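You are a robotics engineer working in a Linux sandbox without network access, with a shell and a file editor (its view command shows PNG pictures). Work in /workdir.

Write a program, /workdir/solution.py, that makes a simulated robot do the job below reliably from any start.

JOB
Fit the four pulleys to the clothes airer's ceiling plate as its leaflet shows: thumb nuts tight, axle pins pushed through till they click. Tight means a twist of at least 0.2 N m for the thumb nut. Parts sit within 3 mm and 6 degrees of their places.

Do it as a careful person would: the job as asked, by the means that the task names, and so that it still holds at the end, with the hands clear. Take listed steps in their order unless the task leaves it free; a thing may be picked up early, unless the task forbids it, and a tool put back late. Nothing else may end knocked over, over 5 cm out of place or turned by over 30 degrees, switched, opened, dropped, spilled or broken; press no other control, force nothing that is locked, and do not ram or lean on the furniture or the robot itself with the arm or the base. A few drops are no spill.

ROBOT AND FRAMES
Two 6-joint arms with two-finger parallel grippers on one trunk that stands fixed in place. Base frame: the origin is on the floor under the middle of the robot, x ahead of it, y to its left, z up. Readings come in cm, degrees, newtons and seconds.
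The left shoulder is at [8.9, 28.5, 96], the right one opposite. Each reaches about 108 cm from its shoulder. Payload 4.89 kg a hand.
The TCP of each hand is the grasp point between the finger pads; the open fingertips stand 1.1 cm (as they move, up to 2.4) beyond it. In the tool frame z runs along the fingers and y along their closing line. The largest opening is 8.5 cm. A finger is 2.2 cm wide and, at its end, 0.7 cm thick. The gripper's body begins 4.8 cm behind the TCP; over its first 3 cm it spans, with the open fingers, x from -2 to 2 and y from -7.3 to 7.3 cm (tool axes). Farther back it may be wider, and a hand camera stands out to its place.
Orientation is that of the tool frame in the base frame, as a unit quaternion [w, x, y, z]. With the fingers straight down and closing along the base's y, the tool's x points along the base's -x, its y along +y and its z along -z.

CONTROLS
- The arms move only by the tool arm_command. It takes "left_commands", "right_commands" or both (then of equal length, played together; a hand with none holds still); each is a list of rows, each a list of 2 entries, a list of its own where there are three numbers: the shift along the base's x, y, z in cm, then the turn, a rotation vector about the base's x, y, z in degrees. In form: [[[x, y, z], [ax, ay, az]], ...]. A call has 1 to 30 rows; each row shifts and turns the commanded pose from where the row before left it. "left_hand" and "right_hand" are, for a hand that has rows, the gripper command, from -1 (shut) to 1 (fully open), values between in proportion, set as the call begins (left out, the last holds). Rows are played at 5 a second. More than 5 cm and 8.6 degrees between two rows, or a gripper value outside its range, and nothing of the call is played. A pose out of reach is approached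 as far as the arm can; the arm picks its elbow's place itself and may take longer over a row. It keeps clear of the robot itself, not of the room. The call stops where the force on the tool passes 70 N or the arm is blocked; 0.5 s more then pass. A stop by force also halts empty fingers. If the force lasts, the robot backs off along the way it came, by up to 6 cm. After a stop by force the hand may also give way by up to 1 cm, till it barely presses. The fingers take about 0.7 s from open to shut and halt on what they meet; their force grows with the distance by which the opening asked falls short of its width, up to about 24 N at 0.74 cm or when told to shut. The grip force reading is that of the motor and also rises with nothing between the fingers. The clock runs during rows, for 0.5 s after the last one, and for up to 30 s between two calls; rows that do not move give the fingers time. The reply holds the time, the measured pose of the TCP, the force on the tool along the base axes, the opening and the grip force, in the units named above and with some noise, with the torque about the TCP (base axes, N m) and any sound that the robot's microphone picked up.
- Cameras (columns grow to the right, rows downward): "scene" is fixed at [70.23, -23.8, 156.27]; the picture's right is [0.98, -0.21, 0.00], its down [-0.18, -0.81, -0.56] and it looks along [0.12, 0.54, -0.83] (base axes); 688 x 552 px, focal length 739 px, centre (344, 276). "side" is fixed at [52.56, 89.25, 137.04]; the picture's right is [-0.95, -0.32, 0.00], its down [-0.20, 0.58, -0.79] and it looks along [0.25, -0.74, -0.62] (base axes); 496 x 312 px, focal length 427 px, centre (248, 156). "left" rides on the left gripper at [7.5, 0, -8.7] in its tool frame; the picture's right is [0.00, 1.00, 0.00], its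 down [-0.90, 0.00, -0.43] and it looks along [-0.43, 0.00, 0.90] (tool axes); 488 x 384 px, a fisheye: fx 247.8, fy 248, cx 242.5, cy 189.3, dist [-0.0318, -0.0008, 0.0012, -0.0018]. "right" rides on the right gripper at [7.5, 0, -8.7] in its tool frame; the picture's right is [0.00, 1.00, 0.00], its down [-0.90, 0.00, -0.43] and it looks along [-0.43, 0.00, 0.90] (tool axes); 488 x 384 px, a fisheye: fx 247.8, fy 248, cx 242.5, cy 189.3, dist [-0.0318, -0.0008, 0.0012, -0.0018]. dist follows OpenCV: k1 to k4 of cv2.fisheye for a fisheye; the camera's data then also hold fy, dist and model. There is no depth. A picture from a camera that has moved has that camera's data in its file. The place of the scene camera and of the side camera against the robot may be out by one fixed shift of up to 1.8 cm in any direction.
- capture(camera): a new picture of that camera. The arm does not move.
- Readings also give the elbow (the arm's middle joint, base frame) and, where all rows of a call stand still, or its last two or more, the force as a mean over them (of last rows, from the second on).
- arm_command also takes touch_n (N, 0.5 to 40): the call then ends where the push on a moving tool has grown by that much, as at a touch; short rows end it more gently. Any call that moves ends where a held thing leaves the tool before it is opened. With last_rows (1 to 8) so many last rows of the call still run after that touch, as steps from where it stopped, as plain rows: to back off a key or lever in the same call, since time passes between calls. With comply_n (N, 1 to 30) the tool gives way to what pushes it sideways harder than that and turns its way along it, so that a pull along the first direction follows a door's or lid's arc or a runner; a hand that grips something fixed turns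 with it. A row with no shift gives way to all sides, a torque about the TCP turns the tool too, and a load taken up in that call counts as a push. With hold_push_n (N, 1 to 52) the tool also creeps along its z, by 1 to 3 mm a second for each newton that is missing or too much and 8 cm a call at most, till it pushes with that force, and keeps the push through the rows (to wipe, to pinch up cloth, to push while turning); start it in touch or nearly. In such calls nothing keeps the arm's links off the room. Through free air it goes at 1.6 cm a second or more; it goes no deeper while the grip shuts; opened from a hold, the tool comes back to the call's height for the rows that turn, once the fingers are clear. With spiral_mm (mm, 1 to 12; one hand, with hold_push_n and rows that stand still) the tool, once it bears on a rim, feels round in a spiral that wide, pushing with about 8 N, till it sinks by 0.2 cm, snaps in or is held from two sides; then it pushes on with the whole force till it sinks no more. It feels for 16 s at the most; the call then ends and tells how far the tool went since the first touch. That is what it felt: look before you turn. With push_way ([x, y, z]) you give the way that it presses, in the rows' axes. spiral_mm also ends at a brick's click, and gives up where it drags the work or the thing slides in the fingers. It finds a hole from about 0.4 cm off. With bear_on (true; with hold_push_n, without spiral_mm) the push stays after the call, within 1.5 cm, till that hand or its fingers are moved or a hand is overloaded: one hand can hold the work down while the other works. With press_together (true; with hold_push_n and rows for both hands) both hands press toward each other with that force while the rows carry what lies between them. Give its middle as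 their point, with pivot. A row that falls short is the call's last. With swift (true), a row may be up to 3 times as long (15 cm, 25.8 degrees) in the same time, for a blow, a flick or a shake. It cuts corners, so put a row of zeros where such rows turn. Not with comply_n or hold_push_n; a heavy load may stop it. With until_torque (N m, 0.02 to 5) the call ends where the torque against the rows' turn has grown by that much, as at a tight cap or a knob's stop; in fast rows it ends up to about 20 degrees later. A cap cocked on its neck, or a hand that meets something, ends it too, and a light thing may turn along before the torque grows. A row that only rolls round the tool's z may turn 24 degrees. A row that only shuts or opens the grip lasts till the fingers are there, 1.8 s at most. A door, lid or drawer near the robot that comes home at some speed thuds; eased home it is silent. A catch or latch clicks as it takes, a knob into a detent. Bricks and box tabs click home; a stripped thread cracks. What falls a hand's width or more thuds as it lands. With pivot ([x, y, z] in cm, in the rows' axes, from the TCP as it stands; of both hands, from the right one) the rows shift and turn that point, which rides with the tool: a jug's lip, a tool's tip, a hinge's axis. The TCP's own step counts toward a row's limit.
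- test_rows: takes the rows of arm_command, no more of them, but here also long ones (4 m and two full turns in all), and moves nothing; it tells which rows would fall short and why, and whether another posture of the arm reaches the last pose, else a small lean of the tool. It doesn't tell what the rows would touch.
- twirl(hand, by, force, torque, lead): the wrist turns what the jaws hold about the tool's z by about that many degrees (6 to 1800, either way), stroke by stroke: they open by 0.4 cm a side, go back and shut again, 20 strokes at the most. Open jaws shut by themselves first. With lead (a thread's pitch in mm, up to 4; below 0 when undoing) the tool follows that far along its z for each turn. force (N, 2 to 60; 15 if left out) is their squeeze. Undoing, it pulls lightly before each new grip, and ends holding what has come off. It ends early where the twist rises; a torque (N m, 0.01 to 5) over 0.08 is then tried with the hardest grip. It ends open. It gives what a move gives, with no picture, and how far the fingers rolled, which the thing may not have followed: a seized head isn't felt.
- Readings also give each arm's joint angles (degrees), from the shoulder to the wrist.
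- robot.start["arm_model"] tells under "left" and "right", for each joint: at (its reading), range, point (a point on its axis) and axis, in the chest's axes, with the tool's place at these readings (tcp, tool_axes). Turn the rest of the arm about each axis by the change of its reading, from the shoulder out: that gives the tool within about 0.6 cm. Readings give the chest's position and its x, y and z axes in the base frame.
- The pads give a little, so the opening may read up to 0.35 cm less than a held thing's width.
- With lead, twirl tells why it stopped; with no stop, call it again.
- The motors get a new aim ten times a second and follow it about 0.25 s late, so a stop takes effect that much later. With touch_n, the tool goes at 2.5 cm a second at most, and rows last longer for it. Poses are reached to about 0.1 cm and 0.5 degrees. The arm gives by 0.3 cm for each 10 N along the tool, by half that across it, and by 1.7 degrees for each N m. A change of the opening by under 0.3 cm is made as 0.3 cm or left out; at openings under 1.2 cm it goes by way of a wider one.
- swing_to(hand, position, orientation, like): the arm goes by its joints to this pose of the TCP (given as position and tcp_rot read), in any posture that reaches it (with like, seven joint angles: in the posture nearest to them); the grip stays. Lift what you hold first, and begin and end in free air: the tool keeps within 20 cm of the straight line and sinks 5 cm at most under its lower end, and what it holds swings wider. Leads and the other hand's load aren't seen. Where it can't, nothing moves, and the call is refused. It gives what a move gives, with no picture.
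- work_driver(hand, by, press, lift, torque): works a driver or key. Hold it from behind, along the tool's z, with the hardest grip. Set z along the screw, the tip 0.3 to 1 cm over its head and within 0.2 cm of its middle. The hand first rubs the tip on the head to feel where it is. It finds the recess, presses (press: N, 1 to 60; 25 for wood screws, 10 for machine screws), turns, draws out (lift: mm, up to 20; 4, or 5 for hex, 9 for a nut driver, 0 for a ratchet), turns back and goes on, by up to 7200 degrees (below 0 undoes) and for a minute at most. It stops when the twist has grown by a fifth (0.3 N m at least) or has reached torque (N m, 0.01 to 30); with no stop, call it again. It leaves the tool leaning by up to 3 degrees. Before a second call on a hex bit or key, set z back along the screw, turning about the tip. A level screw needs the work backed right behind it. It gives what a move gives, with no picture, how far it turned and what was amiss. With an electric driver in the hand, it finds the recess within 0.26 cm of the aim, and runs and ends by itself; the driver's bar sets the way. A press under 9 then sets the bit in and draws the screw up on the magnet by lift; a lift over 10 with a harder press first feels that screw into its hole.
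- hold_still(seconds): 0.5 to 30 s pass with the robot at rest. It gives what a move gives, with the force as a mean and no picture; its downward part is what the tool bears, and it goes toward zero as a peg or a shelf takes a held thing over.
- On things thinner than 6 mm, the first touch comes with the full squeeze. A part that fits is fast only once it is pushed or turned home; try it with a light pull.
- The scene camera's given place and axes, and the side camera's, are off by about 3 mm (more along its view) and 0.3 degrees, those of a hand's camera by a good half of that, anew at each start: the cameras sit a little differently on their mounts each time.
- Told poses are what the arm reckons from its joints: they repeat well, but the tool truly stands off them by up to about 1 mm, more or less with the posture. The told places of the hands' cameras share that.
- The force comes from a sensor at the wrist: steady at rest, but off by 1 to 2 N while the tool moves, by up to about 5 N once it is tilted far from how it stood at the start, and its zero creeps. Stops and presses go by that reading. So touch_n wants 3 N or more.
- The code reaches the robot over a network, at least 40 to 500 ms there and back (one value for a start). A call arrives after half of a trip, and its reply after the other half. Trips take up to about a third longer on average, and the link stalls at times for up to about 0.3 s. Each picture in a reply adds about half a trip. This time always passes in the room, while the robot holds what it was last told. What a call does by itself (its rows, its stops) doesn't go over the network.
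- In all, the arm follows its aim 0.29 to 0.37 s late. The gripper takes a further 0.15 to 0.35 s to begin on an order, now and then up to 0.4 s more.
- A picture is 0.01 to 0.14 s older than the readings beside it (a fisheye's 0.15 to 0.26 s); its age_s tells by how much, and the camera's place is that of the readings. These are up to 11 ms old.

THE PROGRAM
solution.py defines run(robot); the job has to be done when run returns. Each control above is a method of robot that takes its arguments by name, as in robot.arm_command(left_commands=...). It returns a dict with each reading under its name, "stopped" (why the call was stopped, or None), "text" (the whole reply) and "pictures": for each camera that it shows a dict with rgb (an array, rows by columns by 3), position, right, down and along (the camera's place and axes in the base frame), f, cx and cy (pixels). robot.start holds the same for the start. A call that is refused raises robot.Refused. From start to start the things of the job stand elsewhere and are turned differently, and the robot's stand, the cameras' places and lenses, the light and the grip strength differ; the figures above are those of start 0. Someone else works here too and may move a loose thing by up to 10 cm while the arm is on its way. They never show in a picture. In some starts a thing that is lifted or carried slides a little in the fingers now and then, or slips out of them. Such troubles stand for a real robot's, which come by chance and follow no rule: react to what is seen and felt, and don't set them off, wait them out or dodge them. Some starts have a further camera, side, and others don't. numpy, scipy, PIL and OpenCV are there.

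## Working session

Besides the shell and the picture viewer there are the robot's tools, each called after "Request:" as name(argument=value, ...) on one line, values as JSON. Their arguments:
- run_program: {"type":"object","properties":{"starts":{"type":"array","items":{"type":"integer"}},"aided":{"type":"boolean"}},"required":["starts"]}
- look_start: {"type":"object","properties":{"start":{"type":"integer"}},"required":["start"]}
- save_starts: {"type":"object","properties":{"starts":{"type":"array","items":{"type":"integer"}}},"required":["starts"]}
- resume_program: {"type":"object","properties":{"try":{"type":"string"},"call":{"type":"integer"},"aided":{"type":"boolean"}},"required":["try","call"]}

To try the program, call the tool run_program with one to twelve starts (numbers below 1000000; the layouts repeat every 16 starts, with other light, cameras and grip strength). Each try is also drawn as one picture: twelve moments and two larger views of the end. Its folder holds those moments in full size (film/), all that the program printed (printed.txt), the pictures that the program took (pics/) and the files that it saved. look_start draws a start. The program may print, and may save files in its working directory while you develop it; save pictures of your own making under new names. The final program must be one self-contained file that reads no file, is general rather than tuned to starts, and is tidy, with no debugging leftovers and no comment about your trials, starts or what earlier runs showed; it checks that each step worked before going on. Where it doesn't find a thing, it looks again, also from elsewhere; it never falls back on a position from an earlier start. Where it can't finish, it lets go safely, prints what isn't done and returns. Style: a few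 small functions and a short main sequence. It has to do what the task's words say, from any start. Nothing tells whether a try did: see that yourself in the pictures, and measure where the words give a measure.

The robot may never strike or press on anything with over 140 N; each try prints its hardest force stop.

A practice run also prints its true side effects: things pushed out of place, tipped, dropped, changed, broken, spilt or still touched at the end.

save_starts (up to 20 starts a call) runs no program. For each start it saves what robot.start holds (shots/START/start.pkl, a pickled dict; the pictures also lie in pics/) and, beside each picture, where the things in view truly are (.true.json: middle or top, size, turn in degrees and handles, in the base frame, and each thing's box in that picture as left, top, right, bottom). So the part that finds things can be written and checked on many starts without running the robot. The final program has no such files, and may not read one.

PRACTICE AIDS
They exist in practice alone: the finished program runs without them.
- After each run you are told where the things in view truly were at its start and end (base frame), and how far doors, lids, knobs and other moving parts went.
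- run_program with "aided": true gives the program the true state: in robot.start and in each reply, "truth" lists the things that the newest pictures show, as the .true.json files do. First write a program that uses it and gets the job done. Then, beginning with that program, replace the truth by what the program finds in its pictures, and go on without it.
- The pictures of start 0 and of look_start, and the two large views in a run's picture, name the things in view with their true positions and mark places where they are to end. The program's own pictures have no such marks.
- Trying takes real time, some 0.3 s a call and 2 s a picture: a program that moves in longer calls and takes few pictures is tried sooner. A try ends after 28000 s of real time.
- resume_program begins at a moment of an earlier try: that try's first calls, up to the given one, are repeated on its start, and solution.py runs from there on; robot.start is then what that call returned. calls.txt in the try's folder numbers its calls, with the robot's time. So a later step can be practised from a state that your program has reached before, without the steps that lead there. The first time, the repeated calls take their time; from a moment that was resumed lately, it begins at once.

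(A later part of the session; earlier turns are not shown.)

Request:
run_program(starts=[480,481,482,483,485,487,489,492,493,494,495,501])

```text
start 480: the program ran to its end; ended at 1416 s after 648 calls; force stops 0; side effects: none; picture: runs/033_start480/film.png
truly, at the start (base frame, cm): ceiling plate middle [78.5, 26.3, 72.9], turned -86.0 degrees; pulley yoke middle [93.1, 42.5, 73.7], turned -67.0 degrees; pulley wheel middle [69.9, 47.8, 74.4], turned -92.0 degrees; pulley yoke middle [94.8, 31.6, 73.7], turned -120.0 degrees; pulley wheel middle [74.9, 47.7, 74.4], turned -92.0 degrees; pulley yoke middle [93.6, 24.6, 73.7], turned -96.0 degrees; pulley wheel middle [79.9, 47.5, 74.4], turned -92.0 degrees; pulley yoke middle [97.0, 17.8, 73.7], turned -110.0 degrees; pulley wheel middle [84.9, 47.3, 74.4], turned -92.0 degrees; thumb nut middle [88.0, 10.6, 72.7], turned 164.0 degrees; axle pin middle [65.3, 37.1, 73.5], turned -88.0 degrees; thumb nut middle [102.0, 10.6, 72.7], turned -117.0 degrees; axle pin middle [65.5, 32.1, 73.5], turned -88.0 degrees; thumb nut middle [69.7, 6.0, 72.7], turned -36.0 degrees; axle pin middle [65.7, 27.1, 73.5], turned -88.0 degrees; thumb nut middle [75.6, 6.6, 72.7], turned 133.0 degrees
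truly, at the end (base frame, cm): ceiling plate middle [78.7, 26.2, 72.9], turned -86.0 degrees; pulley yoke middle [78.2, 37.0, 74.1], turned -86.0 degrees; pulley wheel middle [77.1, 15.3, 74.9], turned -86.0 degrees; pulley yoke middle [79.6, 15.4, 74.1], turned -86.0 degrees; pulley wheel middle [75.7, 36.8, 74.9], turned -86.0 degrees; pulley yoke middle [78.7, 29.8, 74.1], turned -86.0 degrees; pulley wheel middle [76.2, 29.6, 74.9], turned -86.0 degrees; pulley yoke middle [79.2, 22.6, 74.1], turned -87.0 degrees; pulley wheel middle [76.6, 22.5, 74.9], turned -87.0 degrees; thumb nut middle [80.3, 37.1, 73.4], turned 174.0 degrees; axle pin middle [75.3, 36.8, 75.0], turned -86.0 degrees; thumb nut middle [81.7, 15.5, 73.4], turned -116.0 degrees; axle pin middle [76.7, 15.2, 75.0], turned -86.0 degrees; thumb nut middle [81.2, 22.7, 73.4], turned -21.0 degrees; axle pin middle [75.8, 29.6, 75.0], turned -86.0 degrees; thumb nut middle [80.8, 29.9, 73.4], turned 143.0 degrees
While trying to set yoke 1: the part slipped out of the fingers.
All four pulleys are fitted, the nuts tight and the pins home.

start 481: the program ran to its end; ended at 1471 s after 711 calls; force stops 0; side effects: none; picture: runs/033_start481/film.png
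truly, at the start (base frame, cm): ceiling plate middle [81.7, 18.0, 72.9], turned -95.0 degrees; pulley yoke middle [90.7, 39.2, 73.7], turned -125.0 degrees; pulley wheel middle [67.2, 46.5, 74.4], turned -89.0 degrees; pulley yoke middle [93.0, 26.1, 73.7], turned -90.0 degrees; pulley wheel middle [72.2, 46.6, 74.4], turned -89.0 degrees; pulley yoke middle [92.8, 18.5, 73.7], turned -102.0 degrees; pulley wheel middle [77.2, 46.7, 74.4], turned -89.0 degrees; pulley yoke middle [92.6, 10.5, 73.7], turned -92.0 degrees; pulley wheel middle [82.2, 46.8, 74.4], turned -89.0 degrees; thumb nut middle [93.2, 4.1, 72.7], turned 123.0 degrees; axle pin middle [71.2, 36.1, 73.5], turned -87.0 degrees; thumb nut middle [70.8, 0.4, 72.7], turned -91.0 degrees; axle pin middle [71.5, 31.1, 73.5], turned -87.0 degrees; thumb nut middle [62.8, 19.3, 72.7], turned -38.0 degrees; axle pin middle [71.7, 26.1, 73.5], turned -87.0 degrees; thumb nut middle [64.5, 7.8, 72.7], turned 122.0 degrees
truly, at the end (base frame, cm): ceiling plate middle [82.3, 18.2, 72.9], turned -96.0 degrees; pulley yoke middle [81.3, 7.4, 74.1], turned -97.0 degrees; pulley wheel middle [78.7, 7.7, 74.9], turned -97.0 degrees; pulley yoke middle [83.7, 28.9, 74.1], turned -96.0 degrees; pulley wheel middle [79.6, 14.8, 74.9], turned -96.0 degrees; pulley yoke middle [82.9, 21.7, 74.1], turned -96.0 degrees; pulley wheel middle [81.2, 29.2, 74.9], turned -96.0 degrees; pulley yoke middle [82.1, 14.5, 74.1], turned -96.0 degrees; pulley wheel middle [80.4, 22.0, 74.9], turned -96.0 degrees; thumb nut middle [85.0, 21.5, 73.4], turned 126.0 degrees; axle pin middle [78.4, 7.8, 75.0], turned -97.0 degrees; thumb nut middle [84.2, 14.3, 73.4], turned -83.0 degrees; axle pin middle [80.8, 29.2, 75.0],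 turned -96.0 degrees; thumb nut middle [85.8, 28.7, 73.4], turned -36.0 degrees; axle pin middle [79.2, 14.9, 75.0], turned -96.0 degrees; thumb nut middle [83.4, 7.2, 73.4], turned 138.0 degrees
While trying to set yoke 3: the part slipped out of the fingers.
While trying to set yoke 4: the part slipped out of the fingers.
All four pulleys are fitted, the nuts tight and the pins home.

start 482: the program ran to its end; ended at 1306 s after 611 calls; force stops 0; side effects: none; picture: runs/033_start482/film.png
truly, at the start (base frame, cm): ceiling plate middle [82.5, 18.5, 72.9], turned -89.0 degrees; pulley yoke middle [95.8, 26.5, 73.7], turned -99.0 degrees; pulley wheel middle [70.7, 38.9, 74.4], turned -83.0 degrees; pulley yoke middle [93.9, 19.7, 73.7], turned -77.0 degrees; pulley wheel middle [75.7, 39.6, 74.4], turned -83.0 degrees; pulley yoke middle [94.9, 12.6, 73.7], turned -86.0 degrees; pulley wheel middle [80.7, 40.2, 74.4], turned -83.0 degrees; pulley yoke middle [97.4, 4.6, 73.7], turned -81.0 degrees; pulley wheel middle [85.6, 40.9, 74.4], turned -83.0 degrees; thumb nut middle [72.3, -0.2, 72.7], turned 32.0 degrees; axle pin middle [68.1, 25.0, 73.5], turned -90.0 degrees; thumb nut middle [62.0, 13.3, 72.7], turned -133.0 degrees; axle pin middle [68.1, 20.0, 73.5], turned -90.0 degrees; thumb nut middle [96.4, -2.3, 72.7], turned 19.0 degrees; axle pin middle [68.1, 15.0, 73.5], turned -90.0 degrees; thumb nut middle [74.4, 16.8, 72.7], turned -71.0 degrees
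truly, at the end (base frame, cm): ceiling plate middle [82.9, 18.7, 72.9], turned -89.0 degrees; pulley yoke middle [83.0, 29.6, 74.1], turned -89.0 degrees; pulley wheel middle [80.6, 15.1, 74.9], turned -89.0 degrees; pulley yoke middle [83.1, 22.4, 74.1], turned -89.0 degrees; pulley wheel middle [80.6, 22.3, 74.9], turned -89.0 degrees; pulley yoke middle [83.1, 15.1, 74.1], turned -89.0 degrees; pulley wheel middle [80.4, 29.5, 74.9], turned -89.0 degrees; pulley yoke middle [83.3, 7.9, 74.1], turned -89.0 degrees; pulley wheel middle [80.8, 7.8, 74.9], turned -89.0 degrees; thumb nut middle [85.3, 15.2, 73.4], turned 44.0 degrees; axle pin middle [80.0, 29.5, 75.0], turned -89.0 degrees; thumb nut middle [85.2, 22.4, 73.4], turned -128.0 degrees; axle pin middle [80.2, 22.3, 75.0], turned -89.0 degrees; thumb nut middle [85.4, 8.0, 73.4], turned 23.0 degrees; axle pin middle [80.2, 15.0, 75.0], turned -89.0 degrees; thumb nut middle [85.0, 29.6, 73.4], turned -66.0 degrees
All four pulleys are fitted, the nuts tight and the pins home.

start 483: the program ran to its end; ended at 1653 s after 703 calls; force stops 0; side effects: none; picture: runs/033_start483/film.png
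truly, at the start (base frame, cm): ceiling plate middle [86.3, 17.5, 72.9], turned -90.0 degrees; pulley yoke middle [98.2, 30.1, 73.7], turned -98.0 degrees; pulley wheel middle [83.4, 38.2, 74.4], turned -89.0 degrees; pulley yoke middle [96.1, 21.2, 73.7], turned -77.0 degrees; pulley wheel middle [88.4, 38.3, 74.4], turned -89.0 degrees; pulley yoke middle [98.8, 15.6, 73.7], turned -89.0 degrees; pulley wheel middle [93.4, 38.3, 74.4], turned -89.0 degrees; pulley yoke middle [97.0, 2.0, 73.7], turned -101.0 degrees; pulley wheel middle [98.4, 38.4, 74.4], turned -89.0 degrees; thumb nut middle [79.4, -2.6, 72.7], turned -119.0 degrees; axle pin middle [74.8, 27.6, 73.5], turned -82.0 degrees; thumb nut middle [77.6, 5.2, 72.7], turned -53.0 degrees; axle pin middle [75.5, 22.6, 73.5], turned -82.0 degrees; thumb nut middle [70.6, -1.3, 72.7], turned -2.0 degrees; axle pin middle [76.2, 17.6, 73.5], turned -82.0 degrees; thumb nut middle [68.6, 7.0, 72.7], turned 124.0 degrees
truly, at the end (base frame, cm): ceiling plate middle [86.8, 17.5, 72.9], turned -91.0 degrees; pulley yoke middle [87.1, 28.4, 74.1], turned -90.0 degrees; pulley wheel middle [84.6, 28.4, 74.9], turned -90.0 degrees; pulley yoke middle [86.9, 21.2, 74.1], turned -90.0 degrees; pulley wheel middle [84.4, 21.2, 74.9], turned -90.0 degrees; pulley yoke middle [86.9, 13.9, 74.1], turned -90.0 degrees; pulley wheel middle [84.4, 14.0, 74.9], turned -90.0 degrees; pulley yoke middle [86.9, 6.7, 74.1], turned -90.0 degrees; pulley wheel middle [84.3, 6.7, 74.9], turned -90.0 degrees; thumb nut middle [89.0, 13.9, 73.4], turned -99.0 degrees; axle pin middle [84.2, 28.4, 75.0], turned -90.0 degrees; thumb nut middle [89.2, 28.3, 73.4], turned -45.0 degrees; axle pin middle [84.0, 21.2, 75.0],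 turned -90.0 degrees; thumb nut middle [89.0, 6.7, 73.4], turned 4.0 degrees; axle pin middle [83.9, 6.7, 75.0], turned -90.0 degrees; thumb nut middle [89.1, 21.1, 73.4], turned 134.0 degrees
All four pulleys are fitted, the nuts tight and the pins home.

start 485: the program ran to its end; ended at 2027 s after 928 calls; force stops 0; side effects: none; picture: runs/033_start485/film.png
truly, at the start (base frame, cm): ceiling plate middle [81.1, 11.6, 72.9], turned 92.0 degrees; pulley yoke middle [96.4, 28.0, 73.7], turned -108.0 degrees; pulley wheel middle [72.7, 40.9, 74.4], turned -95.0 degrees; pulley yoke middle [82.1, 32.5, 73.7], turned -100.0 degrees; pulley wheel middle [77.6, 40.4, 74.4], turned -95.0 degrees; pulley yoke middle [93.5, 12.8, 73.7], turned -104.0 degrees; pulley wheel middle [82.6, 40.0, 74.4], turned -95.0 degrees; pulley yoke middle [92.7, 7.2, 73.7], turned -87.0 degrees; pulley wheel middle [87.6, 39.5, 74.4], turned -95.0 degrees; thumb nut middle [67.7, -2.0, 72.7], turned -20.0 degrees; axle pin middle [69.5, 31.9, 73.5], turned -93.0 degrees; thumb nut middle [68.4, 8.8, 72.7], turned -176.0 degrees; axle pin middle [69.2, 26.9, 73.5], turned -93.0 degrees; thumb nut middle [104.6, -3.9, 72.7], turned -136.0 degrees; axle pin middle [68.9, 21.9, 73.5], turned -93.0 degrees; thumb nut middle [98.5, -2.6, 72.7], turned 134.0 degrees
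truly, at the end (base frame, cm): ceiling plate middle [80.4, 11.5, 72.9], turned 94.0 degrees; pulley yoke middle [81.0, 0.8, 74.1], turned 94.0 degrees; pulley wheel middle [83.4, 1.0, 74.9], turned -86.0 degrees; pulley yoke middle [79.4, 22.2, 74.1], turned 94.0 degrees; pulley wheel middle [82.9, 8.1, 74.9], turned -86.0 degrees; pulley yoke middle [80.4, 7.9, 74.1], turned 94.0 degrees; pulley wheel middle [81.9, 22.4, 74.9], turned -86.0 degrees; pulley yoke middle [79.9, 15.1, 74.1], turned 94.0 degrees; pulley wheel middle [82.4, 15.3, 74.9], turned -86.0 degrees; thumb nut middle [77.8, 15.0, 73.4], turned 7.0 degrees; axle pin middle [83.9, 1.0, 75.0], turned 94.0 degrees; thumb nut middle [77.3, 22.1, 73.4], turned -156.0 degrees; axle pin middle [83.3, 8.2, 75.0], turned 95.0 degrees; thumb nut middle [78.8, 0.6, 73.4], turned -108.0 degrees; axle pin middle [82.3, 22.5, 75.0], turned 94.0 degrees; thumb nut middle [78.3, 7.8, 73.4], turned 149.0 degrees
While trying to set yoke 2: the fingers missed the yoke.
While trying to tighten thumb nut 1: the thumb nut does not get tight.
While trying to tighten thumb nut 4: the fingers met something on their way down.
While trying to fit axle pin 1: the axle pin did not click home.
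While trying to fit axle pin 1: the axle pin did not click home.
While trying to fit axle pin 1: the axle pin did not click home.
All four pulleys are fitted, the nuts tight and the pins home.

start 487: the program ran to its end; ended at 1303 s after 635 calls; force stops 0; side effects: none; picture: runs/033_start487/film.png
truly, at the start (base frame, cm): ceiling plate middle [79.5, 29.3, 72.9], turned -84.0 degrees; pulley yoke middle [88.0, 49.7, 73.7], turned -63.0 degrees; pulley wheel middle [65.1, 49.9, 74.4], turned -91.0 degrees; pulley yoke middle [92.2, 41.6, 73.7], turned -101.0 degrees; pulley wheel middle [70.1, 49.8, 74.4], turned -91.0 degrees; pulley yoke middle [92.6, 34.2, 73.7], turned -113.0 degrees; pulley wheel middle [75.1, 49.7, 74.4], turned -91.0 degrees; pulley yoke middle [91.6, 24.3, 73.7], turned -76.0 degrees; pulley wheel middle [80.1, 49.7, 74.4], turned -91.0 degrees; thumb nut middle [69.6, 17.1, 72.7], turned 144.0 degrees; axle pin middle [68.1, 42.6, 73.5], turned -89.0 degrees; thumb nut middle [78.6, 10.4, 72.7], turned -97.0 degrees; axle pin middle [68.2, 37.6, 73.5], turned -89.0 degrees; thumb nut middle [91.2, 12.6, 72.7], turned -157.0 degrees; axle pin middle [68.3, 32.6, 73.5], turned -89.0 degrees; thumb nut middle [89.8, 18.4, 72.7], turned -12.0 degrees
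truly, at the end (base frame, cm): ceiling plate middle [79.6, 29.2, 72.9], turned -84.0 degrees; pulley yoke middle [78.7, 40.0, 74.1], turned -84.0 degrees; pulley wheel middle [78.3, 18.2, 74.9], turned -84.0 degrees; pulley yoke middle [80.9, 18.5, 74.1], turned -84.0 degrees; pulley wheel middle [77.7, 25.4, 74.9], turned -84.0 degrees; pulley yoke middle [79.5, 32.9, 74.1], turned -84.0 degrees; pulley wheel middle [76.2, 39.7, 74.9], turned -84.0 degrees; pulley yoke middle [80.2, 25.7, 74.1], turned -84.0 degrees; pulley wheel middle [76.9, 32.6, 74.9], turned -84.0 degrees; thumb nut middle [81.6, 33.0, 73.4], turned 156.0 degrees; axle pin middle [77.9, 18.2, 75.0], turned -84.0 degrees; thumb nut middle [82.3, 25.9, 73.4], turned -90.0 degrees; axle pin middle [75.8, 39.7, 75.0], turned -84.0 degrees; thumb nut middle [83.0, 18.7, 73.4], turned -152.0 degrees; axle pin middle [76.5, 32.5, 75.0], turned -84.0 degrees; thumb nut middle [80.8, 40.2, 73.4], turned -1.0 degrees
While trying to set yoke 2: the part slipped out of the fingers.
All four pulleys are fitted, the nuts tight and the pins home.

start 489: the program ran to its end; ended at 1608 s after 726 calls; force stops 0; side effects: none; picture: runs/033_start489/film.png
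truly, at the start (base frame, cm): ceiling plate middle [75.4, 23.6, 72.9], turned -79.0 degrees; pulley yoke middle [92.1, 35.5, 73.7], turned -81.0 degrees; pulley wheel middle [68.7, 45.4, 74.4], turned -90.0 degrees; pulley yoke middle [91.5, 27.4, 73.7], turned -118.0 degrees; pulley wheel middle [73.7, 45.4, 74.4], turned -90.0 degrees; pulley yoke middle [88.9, 18.3, 73.7], turned -99.0 degrees; pulley wheel middle [78.7, 45.4, 74.4], turned -90.0 degrees; pulley yoke middle [88.0, 11.7, 73.7], turned -90.0 degrees; pulley wheel middle [83.7, 45.5, 74.4], turned -90.0 degrees; thumb nut middle [68.9, -0.1, 72.7], turned -10.0 degrees; axle pin middle [61.7, 34.2, 73.5], turned -89.0 degrees; thumb nut middle [60.7, 14.0, 72.7], turned 17.0 degrees; axle pin middle [61.8, 29.2, 73.5], turned -89.0 degrees; thumb nut middle [85.9, 4.1, 72.7], turned 170.0 degrees; axle pin middle [61.9, 24.2, 73.5], turned -89.0 degrees; thumb nut middle [64.0, 4.3, 72.7], turned -178.0 degrees
truly, at the end (base frame, cm): ceiling plate middle [75.7, 23.0, 72.9], turned -81.0 degrees; pulley yoke middle [74.2, 33.7, 74.1], turned -80.0 degrees; pulley wheel middle [72.7, 26.2, 74.9], turned -81.0 degrees; pulley yoke middle [77.6, 12.3, 74.1], turned -81.0 degrees; pulley wheel middle [71.7, 33.3, 74.9], turned -80.0 degrees; pulley yoke middle [75.2, 26.6, 74.1], turned -81.0 degrees; pulley wheel middle [73.9, 19.1, 74.9], turned -81.0 degrees; pulley yoke middle [76.4, 19.5, 74.1], turned -81.0 degrees; pulley wheel middle [75.1, 12.0, 74.9], turned -81.0 degrees; thumb nut middle [79.6, 12.7, 73.4], turned 20.0 degrees; axle pin middle [71.3, 33.2, 75.0], turned -80.0 degrees; thumb nut middle [76.3, 34.0, 73.4], turned 128.0 degrees; axle pin middle [74.7, 11.9, 75.0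], turned -81.0 degrees; thumb nut middle [77.4, 26.9, 73.4], turned -175.0 degrees; axle pin middle [72.4, 26.2, 75.0], turned -81.0 degrees; thumb nut middle [78.5, 19.8, 73.4], turned -153.0 degrees
While trying to screw thumb nut 1 on: the part slipped out of the fingers.
While trying to screw thumb nut 2 on: the thumb nut did not go down into its place.
All four pulleys are fitted, the nuts tight and the pins home.

start 492: the program ran to its end; ended at 1097 s after 626 calls; force stops 0; side effects: none; picture: runs/033_start492/film.png
truly, at the start (base frame, cm): ceiling plate middle [75.1, 21.3, 72.9], turned -87.0 degrees; pulley yoke middle [91.0, 34.7, 73.7], turned -84.0 degrees; pulley wheel middle [65.9, 42.8, 74.4], turned -79.0 degrees; pulley yoke middle [90.8, 27.2, 73.7], turned -70.0 degrees; pulley wheel middle [70.8, 43.7, 74.4], turned -79.0 degrees; pulley yoke middle [88.7, 19.3, 73.7], turned -77.0 degrees; pulley wheel middle [75.8, 44.7, 74.4], turned -79.0 degrees; pulley yoke middle [91.5, 9.5, 73.7], turned -92.0 degrees; pulley wheel middle [80.7, 45.6, 74.4], turned -79.0 degrees; thumb nut middle [61.6, 12.5, 72.7], turned 170.0 degrees; axle pin middle [63.0, 35.2, 73.5], turned -89.0 degrees; thumb nut middle [85.7, 1.0, 72.7], turned 47.0 degrees; axle pin middle [63.1, 30.2, 73.5], turned -89.0 degrees; thumb nut middle [63.7, 7.1, 72.7], turned 166.0 degrees; axle pin middle [63.1, 25.2, 73.5], turned -89.0 degrees; thumb nut middle [74.9, -2.6, 72.7], turned 180.0 degrees
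truly, at the end (base frame, cm): ceiling plate middle [75.5, 21.5, 72.9], turned -87.0 degrees; pulley yoke middle [75.2, 32.4, 74.1], turned -88.0 degrees; pulley wheel middle [73.0, 25.0, 74.9], turned -87.0 degrees; pulley yoke middle [75.8, 18.0, 74.1], turned -87.0 degrees; pulley wheel middle [72.7, 32.3, 74.9], turned -88.0 degrees; pulley yoke middle [75.5, 25.1, 74.1], turned -87.0 degrees; pulley wheel middle [73.3, 17.8, 74.9], turned -87.0 degrees; pulley yoke middle [76.2, 10.8, 74.1], turned -87.0 degrees; pulley wheel middle [73.6, 10.7, 74.9], turned -87.0 degrees; thumb nut middle [77.3, 32.4, 73.4], turned 178.0 degrees; axle pin middle [73.2, 10.6, 75.0], turned -87.0 degrees; thumb nut middle [78.0, 18.1, 73.4], turned 56.0 degrees; axle pin middle [72.2, 32.3, 75.0], turned -88.0 degrees; thumb nut middle [77.6, 25.2, 73.4], turned -178.0 degrees; axle pin middle [72.6, 24.9, 75.0], turned -87.0 degrees; thumb nut middle [78.3, 10.9, 73.4], turned -160.0 degrees
All four pulleys are fitted, the nuts tight and the pins home.

start 493: the program ran to its end; ended at 1109 s after 601 calls; force stops 0; side effects: none; picture: runs/033_start493/film.png
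truly, at the start (base frame, cm): ceiling plate middle [81.3, 17.5, 72.9], turned -90.0 degrees; pulley yoke middle [92.4, 28.6, 73.7], turned -95.0 degrees; pulley wheel middle [67.0, 39.6, 74.4], turned -85.0 degrees; pulley yoke middle [93.9, 21.5, 73.7], turned -105.0 degrees; pulley wheel middle [71.9, 40.1, 74.4], turned -85.0 degrees; pulley yoke middle [94.8, 14.7, 73.7], turned -76.0 degrees; pulley wheel middle [76.9, 40.5, 74.4], turned -85.0 degrees; pulley yoke middle [91.8, 5.2, 73.7], turned -95.0 degrees; pulley wheel middle [81.9, 41.0, 74.4], turned -85.0 degrees; thumb nut middle [73.2, 4.1, 72.7], turned 89.0 degrees; axle pin middle [67.9, 26.9, 73.5], turned -94.0 degrees; thumb nut middle [68.4, -1.3, 72.7], turned 91.0 degrees; axle pin middle [67.5, 22.0, 73.5], turned -94.0 degrees; thumb nut middle [73.6, 13.3, 72.7], turned -32.0 degrees; axle pin middle [67.2, 17.0, 73.5], turned -94.0 degrees; thumb nut middle [81.7, -6.6, 72.7], turned -60.0 degrees
truly, at the end (base frame, cm): ceiling plate middle [81.5, 17.5, 72.9], turned -90.0 degrees; pulley yoke middle [81.7, 28.4, 74.1], turned -90.0 degrees; pulley wheel middle [79.1, 6.7, 74.9], turned -90.0 degrees; pulley yoke middle [81.8, 21.2, 74.1], turned -90.0 degrees; pulley wheel middle [79.2, 21.2, 74.9], turned -90.0 degrees; pulley yoke middle [81.7, 14.0, 74.1], turned -90.0 degrees; pulley wheel middle [79.2, 28.4, 74.9], turned -90.0 degrees; pulley yoke middle [81.6, 6.7, 74.1], turned -90.0 degrees; pulley wheel middle [79.1, 14.0, 74.9], turned -90.0 degrees; thumb nut middle [83.8, 21.1, 73.4], turned 96.0 degrees; axle pin middle [78.8, 28.4, 75.0], turned -90.0 degrees; thumb nut middle [83.8, 6.7, 73.4], turned 107.0 degrees; axle pin middle [78.8, 21.2, 75.0], turned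 -90.0 degrees; thumb nut middle [83.9, 28.3, 73.4], turned -24.0 degrees; axle pin middle [78.7, 6.7, 75.0], turned -90.0 degrees; thumb nut middle [83.8, 13.9, 73.4], turned -43.0 degrees
All four pulleys are fitted, the nuts tight and the pins home.

start 494: the program ran to its end; ended at 1576 s after 656 calls; force stops 0; side effects: none; picture: runs/033_start494/film.png
truly, at the start (base frame, cm): ceiling plate middle [78.0, 23.2, 72.9], turned -90.0 degrees; pulley yoke middle [88.0, 33.3, 73.7], turned -90.0 degrees; pulley wheel middle [67.7, 46.4, 74.4], turned -96.0 degrees; pulley yoke middle [87.8, 26.9, 73.7], turned -89.0 degrees; pulley wheel middle [72.7, 45.8, 74.4], turned -96.0 degrees; pulley yoke middle [88.0, 18.9, 73.7], turned -90.0 degrees; pulley wheel middle [77.6, 45.2, 74.4], turned -96.0 degrees; pulley yoke middle [78.0, 4.0, 73.7], turned -91.0 degrees; pulley wheel middle [82.6, 44.7, 74.4], turned -96.0 degrees; thumb nut middle [68.4, 11.1, 72.7], turned 123.0 degrees; axle pin middle [59.4, 28.5, 73.5], turned -85.0 degrees; thumb nut middle [62.5, 1.0, 72.7], turned 174.0 degrees; axle pin middle [59.8, 23.5, 73.5], turned -85.0 degrees; thumb nut middle [88.6, 5.0, 72.7], turned -94.0 degrees; axle pin middle [60.2, 18.5, 73.5], turned -85.0 degrees; thumb nut middle [67.3, 27.5, 72.7], turned 9.0 degrees
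truly, at the end (base frame, cm): ceiling plate middle [78.2, 23.1, 72.9], turned -90.0 degrees; pulley yoke middle [78.4, 33.9, 74.1], turned -90.0 degrees; pulley wheel middle [67.7, 46.4, 74.4], turned -96.0 degrees; pulley yoke middle [78.4, 26.7, 74.1], turned -90.0 degrees; pulley wheel middle [72.7, 45.8, 74.4], turned -96.0 degrees; pulley yoke middle [78.3, 19.5, 74.1], turned -90.0 degrees; pulley wheel middle [77.6, 45.2, 74.4], turned -96.0 degrees; pulley yoke middle [78.2, 12.3, 74.1], turned -89.0 degrees; pulley wheel middle [82.6, 44.7, 74.4], turned -96.0 degrees; thumb nut middle [80.5, 26.7, 73.4], turned 143.0 degrees; axle pin middle [59.4, 28.5, 73.5], turned -85.0 degrees; thumb nut middle [62.5, 1.0, 72.7], turned 174.0 degrees; axle pin middle [59.8, 23.5, 73.5], turned -85.0 degrees; thumb nut middle [12.3, -11.7, 5.3], turned 59.0 degrees; axle pin middle [60.2, 18.5, 73.5], turned -85.0 degrees; thumb nut middle [80.5, 33.9, 73.4], turned 18.0 degrees
While trying to screw thumb nut 3 on: the part slipped out of the fingers.
While trying to screw thumb nut 3 on: a thumb nut is not to be found.
While trying to screw thumb nut 3 on: a thumb nut is not to be found.
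While trying to screw thumb nut 3 on: a thumb nut is not to be found.
While trying to screw thumb nut 3 on: a thumb nut is not to be found.
Not done: screw thumb nut 3 on, screw thumb nut 4 on, tighten thumb nut 1, tighten thumb nut 2, tighten thumb nut 3, tighten thumb nut 4, free the plate, set wheel 1, set wheel 2, set wheel 3, set wheel 4, fit axle pin 1, fit axle pin 2, fit axle pin 3, fit axle pin 4

start 495: the program ran to its end; ended at 1163 s after 617 calls; force stops 0; side effects: none; picture: runs/033_start495/film.png
truly, at the start (base frame, cm): ceiling plate middle [74.9, 21.7, 72.9], turned -91.0 degrees; pulley yoke middle [90.5, 37.8, 73.7], turned -103.0 degrees; pulley wheel middle [66.5, 46.9, 74.4], turned -98.0 degrees; pulley yoke middle [90.6, 25.5, 73.7], turned -77.0 degrees; pulley wheel middle [71.5, 46.3, 74.4], turned -98.0 degrees; pulley yoke middle [85.3, 18.7, 73.7], turned -103.0 degrees; pulley wheel middle [76.4, 45.6, 74.4], turned -98.0 degrees; pulley yoke middle [92.7, 10.3, 73.7], turned -87.0 degrees; pulley wheel middle [81.4, 44.9, 74.4], turned -98.0 degrees; thumb nut middle [64.7, 4.6, 72.7], turned 155.0 degrees; axle pin middle [66.3, 36.4, 73.5], turned -95.0 degrees; thumb nut middle [89.7, 5.7, 72.7], turned -4.0 degrees; axle pin middle [65.8, 31.4, 73.5], turned -95.0 degrees; thumb nut middle [74.9, -1.1, 72.7], turned 27.0 degrees; axle pin middle [65.4, 26.4, 73.5], turned -95.0 degrees; thumb nut middle [61.5, 12.3, 72.7], turned 137.0 degrees
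truly, at the end (base frame, cm): ceiling plate middle [75.1, 21.5, 72.9], turned -92.0 degrees; pulley yoke middle [75.6, 32.3, 74.1], turned -92.0 degrees; pulley wheel middle [72.5, 10.8, 74.9], turned -92.0 degrees; pulley yoke middle [75.2, 17.9, 74.1], turned -91.0 degrees; pulley wheel middle [72.9, 25.2, 74.9], turned -92.0 degrees; pulley yoke middle [75.4, 25.1, 74.1], turned -92.0 degrees; pulley wheel middle [73.0, 32.4, 74.9], turned -92.0 degrees; pulley yoke middle [75.0, 10.7, 74.1], turned -92.0 degrees; pulley wheel middle [72.7, 18.0, 74.9], turned -91.0 degrees; thumb nut middle [77.3, 17.8, 73.4], turned 167.0 degrees; axle pin middle [72.1, 10.8, 75.0], turned -92.0 degrees; thumb nut middle [77.5, 25.0, 73.4], turned -8.0 degrees; axle pin middle [72.6, 32.4, 75.0], turned -92.0 degrees; thumb nut middle [77.1, 10.6, 73.4], turned 46.0 degrees; axle pin middle [72.5, 25.2, 75.0], turned -92.0 degrees; thumb nut middle [77.7, 32.2, 73.4], turned 142.0 degrees
All four pulleys are fitted, the nuts tight and the pins home.

start 501: the program ran to its end; ended at 1557 s after 695 calls; force stops 0; side effects: none; picture: runs/033_start501/film.png
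truly, at the start (base frame, cm): ceiling plate middle [81.1, 11.6, 72.9], turned 92.0 degrees; pulley yoke middle [96.4, 28.0, 73.7], turned -108.0 degrees; pulley wheel middle [72.7, 40.9, 74.4], turned -95.0 degrees; pulley yoke middle [82.1, 32.5, 73.7], turned -100.0 degrees; pulley wheel middle [77.6, 40.4, 74.4], turned -95.0 degrees; pulley yoke middle [93.5, 12.8, 73.7], turned -104.0 degrees; pulley wheel middle [82.6, 40.0, 74.4], turned -95.0 degrees; pulley yoke middle [92.7, 7.2, 73.7], turned -87.0 degrees; pulley wheel middle [87.6, 39.5, 74.4], turned -95.0 degrees; thumb nut middle [67.7, -2.0, 72.7], turned -20.0 degrees; axle pin middle [69.5, 31.9, 73.5], turned -93.0 degrees; thumb nut middle [68.4, 8.8, 72.7], turned -176.0 degrees; axle pin middle [69.2, 26.9, 73.5], turned -93.0 degrees; thumb nut middle [104.6, -3.9, 72.7], turned -136.0 degrees; axle pin middle [68.9, 21.9, 73.5], turned -93.0 degrees; thumb nut middle [98.5, -2.6, 72.7], turned 134.0 degrees
truly, at the end (base frame, cm): ceiling plate middle [80.2, 11.7, 72.9], turned 94.0 degrees; pulley yoke middle [80.8, 0.9, 74.1], turned 94.0 degrees; pulley wheel middle [83.2, 1.1, 74.9], turned -86.0 degrees; pulley yoke middle [79.2, 22.4, 74.1], turned 94.0 degrees; pulley wheel middle [82.8, 8.3, 74.9], turned -85.0 degrees; pulley yoke middle [79.8, 15.2, 74.1], turned 94.0 degrees; pulley wheel middle [81.7, 22.6, 74.9], turned -86.0 degrees; pulley yoke middle [80.2, 8.1, 74.1], turned 95.0 degrees; pulley wheel middle [82.3, 15.4, 74.9], turned -86.0 degrees; thumb nut middle [77.6, 15.1, 73.4], turned 1.0 degrees; axle pin middle [83.7, 1.1, 75.0], turned 94.0 degrees; thumb nut middle [77.1, 22.3, 73.4], turned -168.0 degrees; axle pin middle [83.1, 8.4, 75.0], turned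 95.0 degrees; thumb nut middle [78.7, 0.8, 73.4], turned -109.0 degrees; axle pin middle [82.1, 22.6, 75.0], turned 94.0 degrees; thumb nut middle [78.1, 7.9, 73.4], turned 147.0 degrees
While trying to set yoke 3: the fingers missed the yoke.
All four pulleys are fitted, the nuts tight and the pins home.
```

View /workdir/runs/033_start494/film.png

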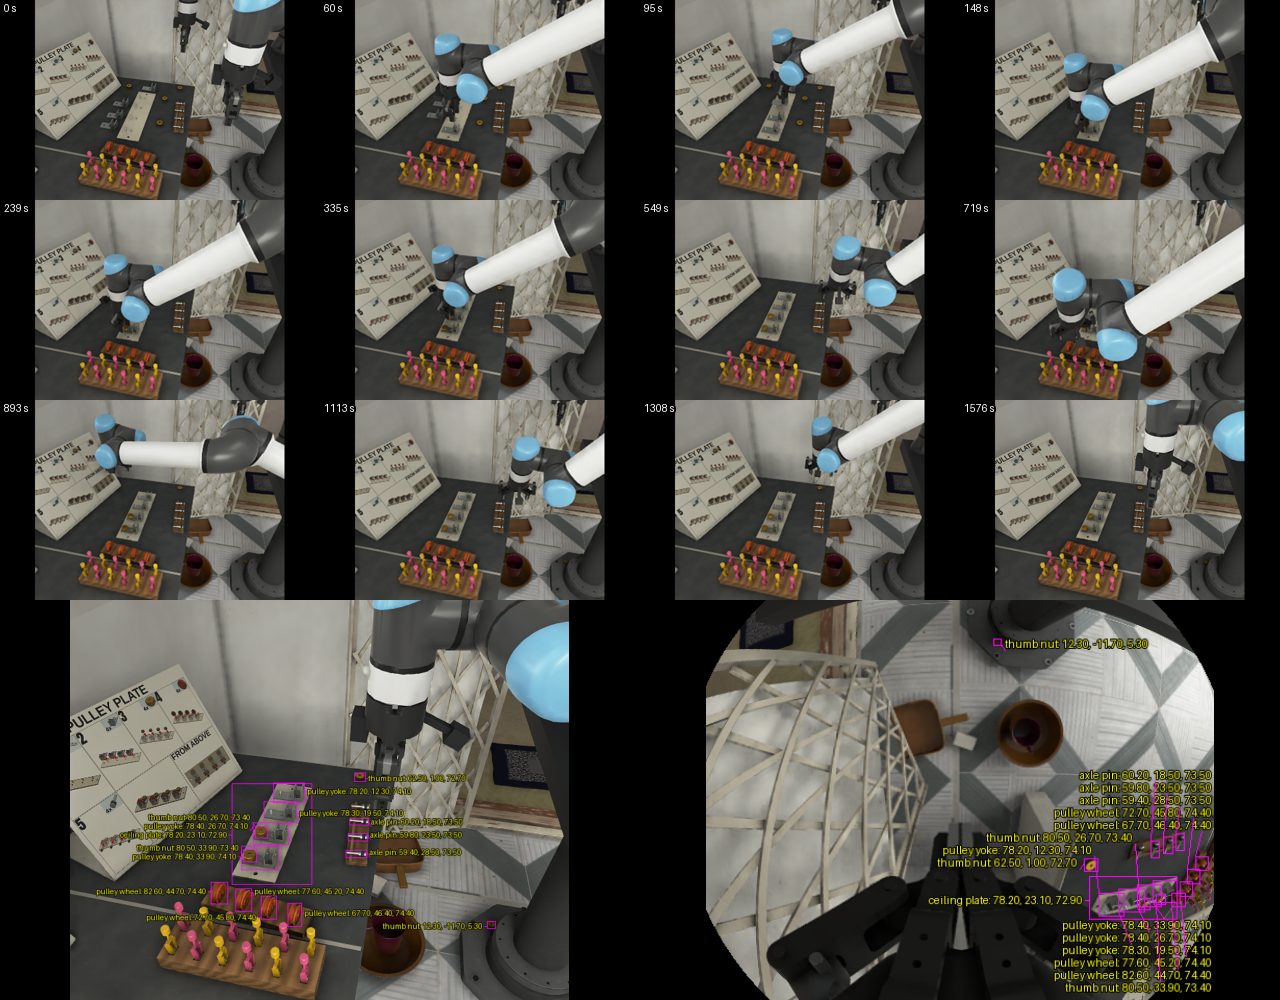

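```bash
cd /workdir; ls runs/033_start494 runs/033_start494/film; cat runs/033_start494/printed.txt | head -20; sed -n 170,260p runs/033_start494/calls.txt | tr '\n' ';'; ls runs/033_start494/pics | grep png | tr '\n' ' ' | cut -c1-1500; cat src/f_handle.py
```

```text
runs/033_start494:
calls.txt
film
film.png
pics
printed.txt
solution.py

runs/033_start494/film:
00_0s.png
01_60s.png
02_95s.png
03_148s.png
04_239s.png
05_335s.png
06_549s.png
07_719s.png
08_893s.png
09_1113s.png
10_1308s.png
11_1576s.png
While trying to screw thumb nut 3 on: the part slipped out of the fingers.
While trying to screw thumb nut 3 on: a thumb nut is not to be found.
While trying to screw thumb nut 3 on: a thumb nut is not to be found.
While trying to screw thumb nut 3 on: a thumb nut is not to be found.
While trying to screw thumb nut 3 on: a thumb nut is not to be found.
Not done: screw thumb nut 3 on, screw thumb nut 4 on, tighten thumb nut 1, tighten thumb nut 2, tighten thumb nut 3, tighten thumb nut 4, free the plate, set wheel 1, set wheel 2, set wheel 3, set wheel 4, fit axle pin 1, fit axle pin 2, fit axle pin 3, fit axle pin 4
170 306.6 s arm_command;171 311.2 s arm_command;172 312.9 s arm_command;173 317.4 s arm_command;174 322.1 s arm_command;175 323.8 s arm_command;176 328.7 s arm_command;177 333.4 s arm_command;178 334.8 s arm_command;179 338.9 s arm_command;180 343.6 s arm_command;181 345.3 s arm_command;182 350.8 s arm_command;183 354.4 s arm_command;184 355.9 s arm_command;185 356.8 s arm_command;186 358.3 s arm_command;187 359.6 s arm_command;188 366.1 s arm_command;189 366.2 s capture;190 368.9 s arm_command;191 369.0 s capture;192 370.3 s arm_command;193 372.2 s arm_command;194 373.9 s arm_command;195 375.2 s arm_command;196 377.2 s arm_command;197 378.9 s arm_command;198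 380.1 s arm_command;199 383.2 s arm_command;200 383.3 s capture;201 386.1 s arm_command;202 386.2 s capture;203 388.9 s arm_command;204 389.0 s capture;205 401.0 s arm_command;206 401.1 s capture;207 403.8 s arm_command;208 403.9 s capture;209 406.6 s arm_command;210 406.7 s capture;211 433.8 s arm_command;212 435.7 s arm_command;213 437.6 s arm_command;214 439.1 s arm_command;215 440.4 s arm_command;216 444.3 s arm_command;217 445.5 s arm_command;218 446.9 s arm_command;219 448.2 s arm_command;220 449.3 s arm_command;221 454.6 s arm_command;222 454.7 s capture;223 457.4 s arm_command;224 457.5 s capture;225 460.3 s arm_command;226 460.4 s capture;227 470.8 s arm_command;228 470.8 s capture;229 473.6 s arm_command;230 473.7 s capture;231 476.4 s arm_command;232 476.5 s capture;233 486.6 s arm_command;234 486.6 s capture;235 489.4 s arm_command;236 489.4 s capture;237 492.2 s arm_command;238 492.3 s capture;239 502.0 s arm_command;240 502.1 s capture;241 504.9 s arm_command;242 504.9 s capture;243 507.7 s arm_command;244 507.8 s capture;245 517.5 s arm_command;246 517.6 s capture;247 520.4 s arm_command;248 520.4 s capture;249 523.2 s arm_command;250 523.2 s capture;251 533.8 s arm_command;252 533.9 s capture;253 536.6 s arm_command;254 536.7 s capture;255 539.4 s arm_command;256 539.5 s capture;257 549.4 s arm_command;258 549.5 s capture;259 552.2 s arm_command;260 552.3 s capture;000_left.png 000_right.png 000_scene.png 000_side.png 003_left.png 006_left.png 008_left.png 011_left.png 013_left.png 016_left.png 018_left.png 021_left.png 024_left.png 033_left.png 041_left.png 043_left.png 053_left.png 062_left.png 064_left.png 072_left.png 086_left.png 088_left.png 097_left.png 104_left.png 106_left.png 113_left.png 127_left.png 129_left.png 169_left.png 171_left.png 178_left.png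 184_left.png 187_left.png 226_left.png 228_left.png 238_left.png 240_left.png 242_left.png 245_left.png 247_left.png 249_left.png 262_left.png 265_left.png 267_left.png 269_left.png 271_left.png 273_left.png 276_left.png 278_left.png 280_left.png 282_left.png 284_left.png 286_left.png 289_left.png 291_left.png 293_left.png 295_left.png 297_left.png 299_left.png 302_left.png 304_left.png 306_left.png 308_left.png 310_left.png 312_left.png 315_left.png 317_left.png 319_left.png 321_left.png 323_left.png 325_left.png 328_left.png 330_left.png 332_left.png 334_left.png 336_left.png 338_left.png 340_left.png 343_left.png 345_left.png 347_left.png 349_left.png 351_left.png 353_left.png 355_left.png 358_left.png 360_left.png 362_left.png 364_left.png 366_left.png 368_left.png 370_left.png 373_left.png 375_left.png 377_left.png 381_left.png 383_left.png 385_left.png 387_left.png 389_left.png 392_left.png 394_left.png 396_left.png 398_left.png 400_left.png 402_left.png 404_left.png 407_left.png 409_left.png 411_left.png 413_left.png 415_left.png 417_left.png 419_left.png 421_left.png 423


# ---------------------------------------------------------------- fetching and carrying

# How deep a part may lie between the fingertips, and how far off their middle.
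FIRM = (0.6, 0.35), (0, 0.6, -0.6)
SLIGHT = (0.35, 0.1), (0, 0.8, -0.8)


class Grip(NamedTuple):
    part: Part
    tool: np.ndarray   # the hand's pose as it takes the part
    held: np.ndarray   # the part's pose in the hand
    width: float

    def opening(self):
        return self.width + 1.2

    def fingers(self, tool):
        return at(tool, hand_points(self.opening()))


def tool_turns(arm, part, pose, steepest):
    """Ways for the hand to stand to a part, as (the part's frame, rotation), the most upright first."""
    outward, ways = unit((at(pose) - arm.pivots[0]) * [1, 1, 0]), []
    for spin, side in product(part.spins, (1, -1)):
        facing = spun(pose, spin)
        across = side * facing[:3, 1]
        ahead = unit(np.cross(across, Z))
        for pitch in range(-steepest, min(steepest, 30) + 1, 5) if abs(across[2]) < 0.6 else ():
            rotation = np.c_[-ahead, across, np.cross(across, ahead)] @ turn(-pitch * Y)
            cost = abs(pitch) + 80 * abs(across[2]) - 2 * ahead @ outward - 0.1 * side
            ways.append((cost + (part is YOKE) * norm(spin) / 2, facing, rotation))
    return [way[1:] for way in sorted(ways, key=lambda way: way[0])]


def grips(arm, bench, part, pose, steepest, useful, hold):
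    """The useful grips with which the hand gets at a part."""
    for facing, rotation in tool_turns(arm, part, pose, steepest):
        pinch = at(facing, part.pinch)
        body = (at(pose, part.hull) - pinch) @ rotation
        width = np.ptp(body[norm(body[:, ::2], axis=1) < 1.6, 1])
        for depth, offset in product(*hold):
            tool = frame(pinch, rotation) @ frame((offset, 0, depth - FINGER))
            grip = Grip(part, tool, inv(tool) @ (pose if part is YOKE else facing), width)
            points = grip.fingers(tool)
            if (useful(grip) and points[:, 2].min() > bench.level() + 0.15
                    and min(bench.room(points).min(), distance(part.solids, pose, points).min()) > 0.15):
                if arm.reaches(tool) and arm.reaches(tool @ frame(-3 * Z)):
                    yield grip
                break


def can_put(arm, bench, grip, place):
    tool = place @ inv(grip.held)
    return tool[2, 2] < -0.45 and bench.room(grip.fingers(tool)).min() > 0.1 and arm.reaches(tool)


def plan_grip(arm, bench, part, pose, goal=None):
    """A grip with which the arm gets a level part to the goal, or None."""
    def upright(grip):
        return (grip.tool @ grip.held)[2, 2] > 0.999

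    steepest, hold = (60, SLIGHT) if goal is None else (0 if part is PIN else 30, FIRM)
    return next((grip for grip in grips(arm, bench, part, pose, steepest, upright, hold)
                 if goal is None or can_put(arm, bench, grip, goal)), None)


def look_closely(arm, bench, part, pose, goal=None):
    """Look from above till the part is seen where the hand waits. Gives its pose and a grip."""
    for _ in range(4):
        grip = plan_grip(arm, bench, part, pose, goal)
        require(grip, f"the {part.name} is out of reach")
        arm.go(raised(grip.tool, 7), 7)
        bench.forget(part, pose)
        seen = [new for new in bench.spot([arm.look()], part, at(pose), 3 if part.rack else 12)
                if all(norm(at(new) - at(other)) > 1.5 for other in bench.loose[part])]
        require(seen, f"the {part.name} is gone")
        before, pose = pose, min(seen, key=lambda new: norm(at(new) - at(pose)))
        bench.remember(part, pose)
        if norm(at(pose) - at(before)) < 1 and alike(part, before, pose, 8):
            grip = plan_grip(arm, bench, part, pose, goal)
            require(grip, f"the {part.name} is out of reach")
            return pose, grip
    raise Setback(f"the {part.name} does not stay in its place")


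def take(arm, bench, pose, grip):
    part, fingers = grip.part, grip.tool[:3, 2]
    bench.forget(part, pose)
    if norm((raised(grip.tool, 7) - arm.pose())[:3] * [8, 8, 8, 1]) > 2.5:
        arm.go(raised(grip.tool @ frame(-3 * Z), 6))
    arm.aim(grip.tool @ frame(-3 * Z), grip.opening())
    arm.shift(3 * fingers, step=0.5, touch_n=6)
    log('take', part.name, at(grip.tool), *yaw_and_lean(grip.tool), at(arm.pose()) - at(grip.tool), arm.read('ft_force'))  # dev
    require((at(grip.tool) - at(arm.pose())) @ fingers < 0.3,
            f"the fingers met something beside the {part.name}")
    width = arm.grip(0)
    log('  width', width, grip.width)  # dev
    require(abs(width - grip.width) < 0.45, f"the fingers missed the {part.name}")
    held = inv(arm.pose()) @ grip.tool @ grip.held
    held[1, 3] = grip.held[1, 3]
    arm.load = grip._replace(held=held, width=width)
    truth(arm, part, held, 'gripped')  # dev
    arm.shift(2 * Z, step=1)


def carry(arm, bench, place):
    """Bring the held part to the pose, no higher than the things on the way call for."""
    grip = arm.load
    poses, heights = arm.path(place @ inv(grip.held), 2), np.arange(0, 10, 0.5)
    points = np.vstack([at(grip.held, grip.part.hull), hand_points(grip.width)[::3]])
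    swept = np.array([at(pose, points) for pose in poses])
    needs = np.full(len(poses), heights[-1])
    for height in heights[::-1]:
        needs[(needs <= height + 0.5) & (bench.room(swept + height * Z).min(1) > 1)] = height
    apart = np.clip(abs(np.arange(len(poses)) - np.arange(len(poses))[:, None]) - 1, 0, None)
    lifts = (needs - 1.5 * apart).max(1)
    log('carry', ' '.join(f'{lift:.0f}' for lift in lifts))  # dev
    arm.follow([raised(poses[0], height) for height in np.arange(0, lifts[0], 2)]
               + [raised(pose, lift) for pose, lift in zip(poses, lifts)]
               + [raised(poses[-1], height) for height in np.arange(0, lifts[-1], 2)[::-1]])


def check_held(arm, view):
    """Correct the part's pose in the hand by the view."""
    part, held, view.gap = arm.load.part, arm.load.held, arm.load.width
    require(not arm.slipped(), f"the {part.name} slipped out")
    pose, quality = refine([view], part.outline, arm.pose() @ held, [0.2, 0.1, 0, 0, 0, 0.3])
    log('held', part.name, at(inv(arm.pose() @ held) @ pose), quality)  # dev
    truth(arm, part, held, 'held')  # dev
    if quality > 0.5:
        arm.load = arm.load._replace(held=inv(arm.pose()) @ pose)


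def asides(way, first):
    """Small shifts across the way by which a hole is sought."""
    return [0 * Z] + [0.16 * turn(angle * way) @ first for angle in (0, 120, 240, 180, 60, 300)]


def lower(arm, target, height):
    """Lower what the hand holds onto its seat, giving way sideways. Tells how far short it stays."""
    arm.aim(raised(target, height))
    unloaded, stalls = arm.read("ft_force"), 0
    arm.shift(-(height + 0.15) * Z, step=0.25, touch_n=4)
    for _ in range(20):
        force, short = arm.read("ft_force") - unloaded, arm.pose()[2, 3] - target[2, 3]
        log('  lower', at(arm.pose()) - at(target), force, bool(arm.reply['stopped']))  # dev
        stalls += force[2] > 2.5
        if short < 0.12 or stalls == 4:
            break
        arm.shift(arm.give(force - 6 * Z))
    return short


def let_go(arm, opening):
    arm.load = None
    arm.grip(opening)
    arm.shift(7 * Z, step=2.5)


def set_down(arm, bench, place):
    carry(arm, bench, raised(place, 1.5))
    arm.shift(-1.6 * Z, step=0.25, touch_n=3)
    bench.lost = at(place, arm.load.part.middle)
    let_go(arm, arm.load.opening())


def park(arm):
    arm.post = None
    if norm(at(arm.pose()) - at(PARKED[arm.hand])) > 2:
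        arm.shift(8 * Z, step=2)
        arm.go(PARKED[arm.hand])


def free_places(left, bench, part, pose, goal):
    """Free places that the left hand reaches with ease, as level frames, the nearest first."""
    steps = sorted(np.array(list(product(range(-40, 41, 2), range(-40, 41, 2), [0]))), key=norm)
    points = np.r_[at(pose)[:2], bench.level()] + np.array(steps)
    points = points[(bench.beyond(points) < 0) & (bench.gaps(points + 0.2 * Z) > 2.9)]
    for point, yaw in product(points, (0, 45, -45, 90, -90, 135, -135, 180)):
        place = frame(point, turn((heading(goal) + yaw) * Z))
        body = at(place, part.hull * [1, 1, 0] + 0.2 * Z)
        if (bench.gaps(body).min() > 1.6 and bench.beyond(body).max() < 2.5
                and left.reaches(frame(point + 3 * Z, turn(-15 * Y) @ DOWN))):
            yield place


def moves(arm, bench, part, pose, lie, places):
    """Ways to lay a part down in the given lie, as (grip, pose)."""
    def lying(grip):
        """The part's pose over the origin, a little raised if the fingers need that."""
        rest = part.resting(0 * Z, turn(lie))
        return raised(rest, np.clip(0.15 - grip.fingers(rest @ inv(grip.held))[:, 2].min(), 0, 9))

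    def useful(grip):
        rest = lying(grip)
        tool = rest @ inv(grip.held)
        return tool[2, 2] < -0.45 and abs(tool[2, 1]) < 0.2 and at(rest, part.hull)[:, 2].min() < 0.7

    def plain_way(grip, place):
        """A hand that leans far must not roll far as well."""
        tools = grip.tool, place @ inv(grip.held)
        return (max(tool[2, 2] for tool in tools) < -0.8
                or np.ptp([arm.joints_for(tool)[-1] for tool in tools]) < 60)

    for hold in (FIRM, SLIGHT):
        for grip in islice(grips(arm, bench, part, pose, 60, useful, hold), 36):
            for place in np.array(places) @ lying(grip):
                if can_put(arm, bench, grip, place) and plain_way(grip, place):
                    yield grip, place


def plan_move(arm, bench, part, pose, places):
    """A grip and a pose for a part: upright, or else one that it can be righted from, or else any."""
    def righting(pose):
        return next(moves(arm, bench, part, pose, part.lies[0], places), None)

    if (move := righting(pose)) or bench.lost is None:
        return move
    others = [move for lie in part.lies[1:] for move in
              islice(moves(arm, bench, part, pose, lie, RANDOM.permutation(places)), 3)]
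    any_other = others[RANDOM.integers(len(others))] if others else None
    return next((move for move in others if righting(move[1])), any_other)


def move_aside(left, right, bench, part, pose, goal):
    """Stand a part where the left hand can take it well. Gives the pose that it was put in."""
    places = list(islice(free_places(left, bench, part, pose, goal), 200))
    require(places, f"there is no room for the {part.name}")
    arm = next((arm for arm in (left, right) if plan_move(arm, bench, part, pose, places)), None)
    require(arm, f"the {part.name} cannot be got at")
    park(right if arm is left else left)
    if bench.lost is None:
        pose, _ = look_closely(arm, bench, part, pose)
    move = plan_move(arm, bench, part, pose, places)
    require(move, f"the {part.name} cannot be got at")
    log('move', arm.hand, at(pose), pose[2, :3], 'to', at(move[1]), move[1][2, :3], *yaw_and_lean(move[1] @ inv(move[0].held)))  # dev
    take(arm, bench, pose, move[0])
    set_down(arm, bench, move[1])
    arm.shift(5 * Z)
    park(right)
    return move[1]


def supply(left, right, bench, part, goal):
    """See to it that a part lies so that the left hand can bring it to the goal. Gives its pose."""
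    for _ in range(6):
        if bench.lost is not None:
            park(right)
            pose = find_lost(left, bench, part)
            bench.settle(part, pose)
        if bench.lost is not None:
            move_aside(left, right, bench, part, pose, goal)
            continue
        if not bench.loose[part]:
            park(right)
            bench.count(look_around(left, LOOKOUTS, 6), part)
            require(bench.loose[part], f"no loose {part.name} is to be found")
        poses = sorted(bench.loose[part], key=lambda pose: norm(at(pose) - at(goal)))
        for pose in poses:
            if plan_grip(left, bench, part, pose, goal):
                return pose
        bench.settle(part, move_aside(left, right, bench, part, poses[0], goal))
    raise Setback(f"the {part.name} does not come to lie as it should")
```

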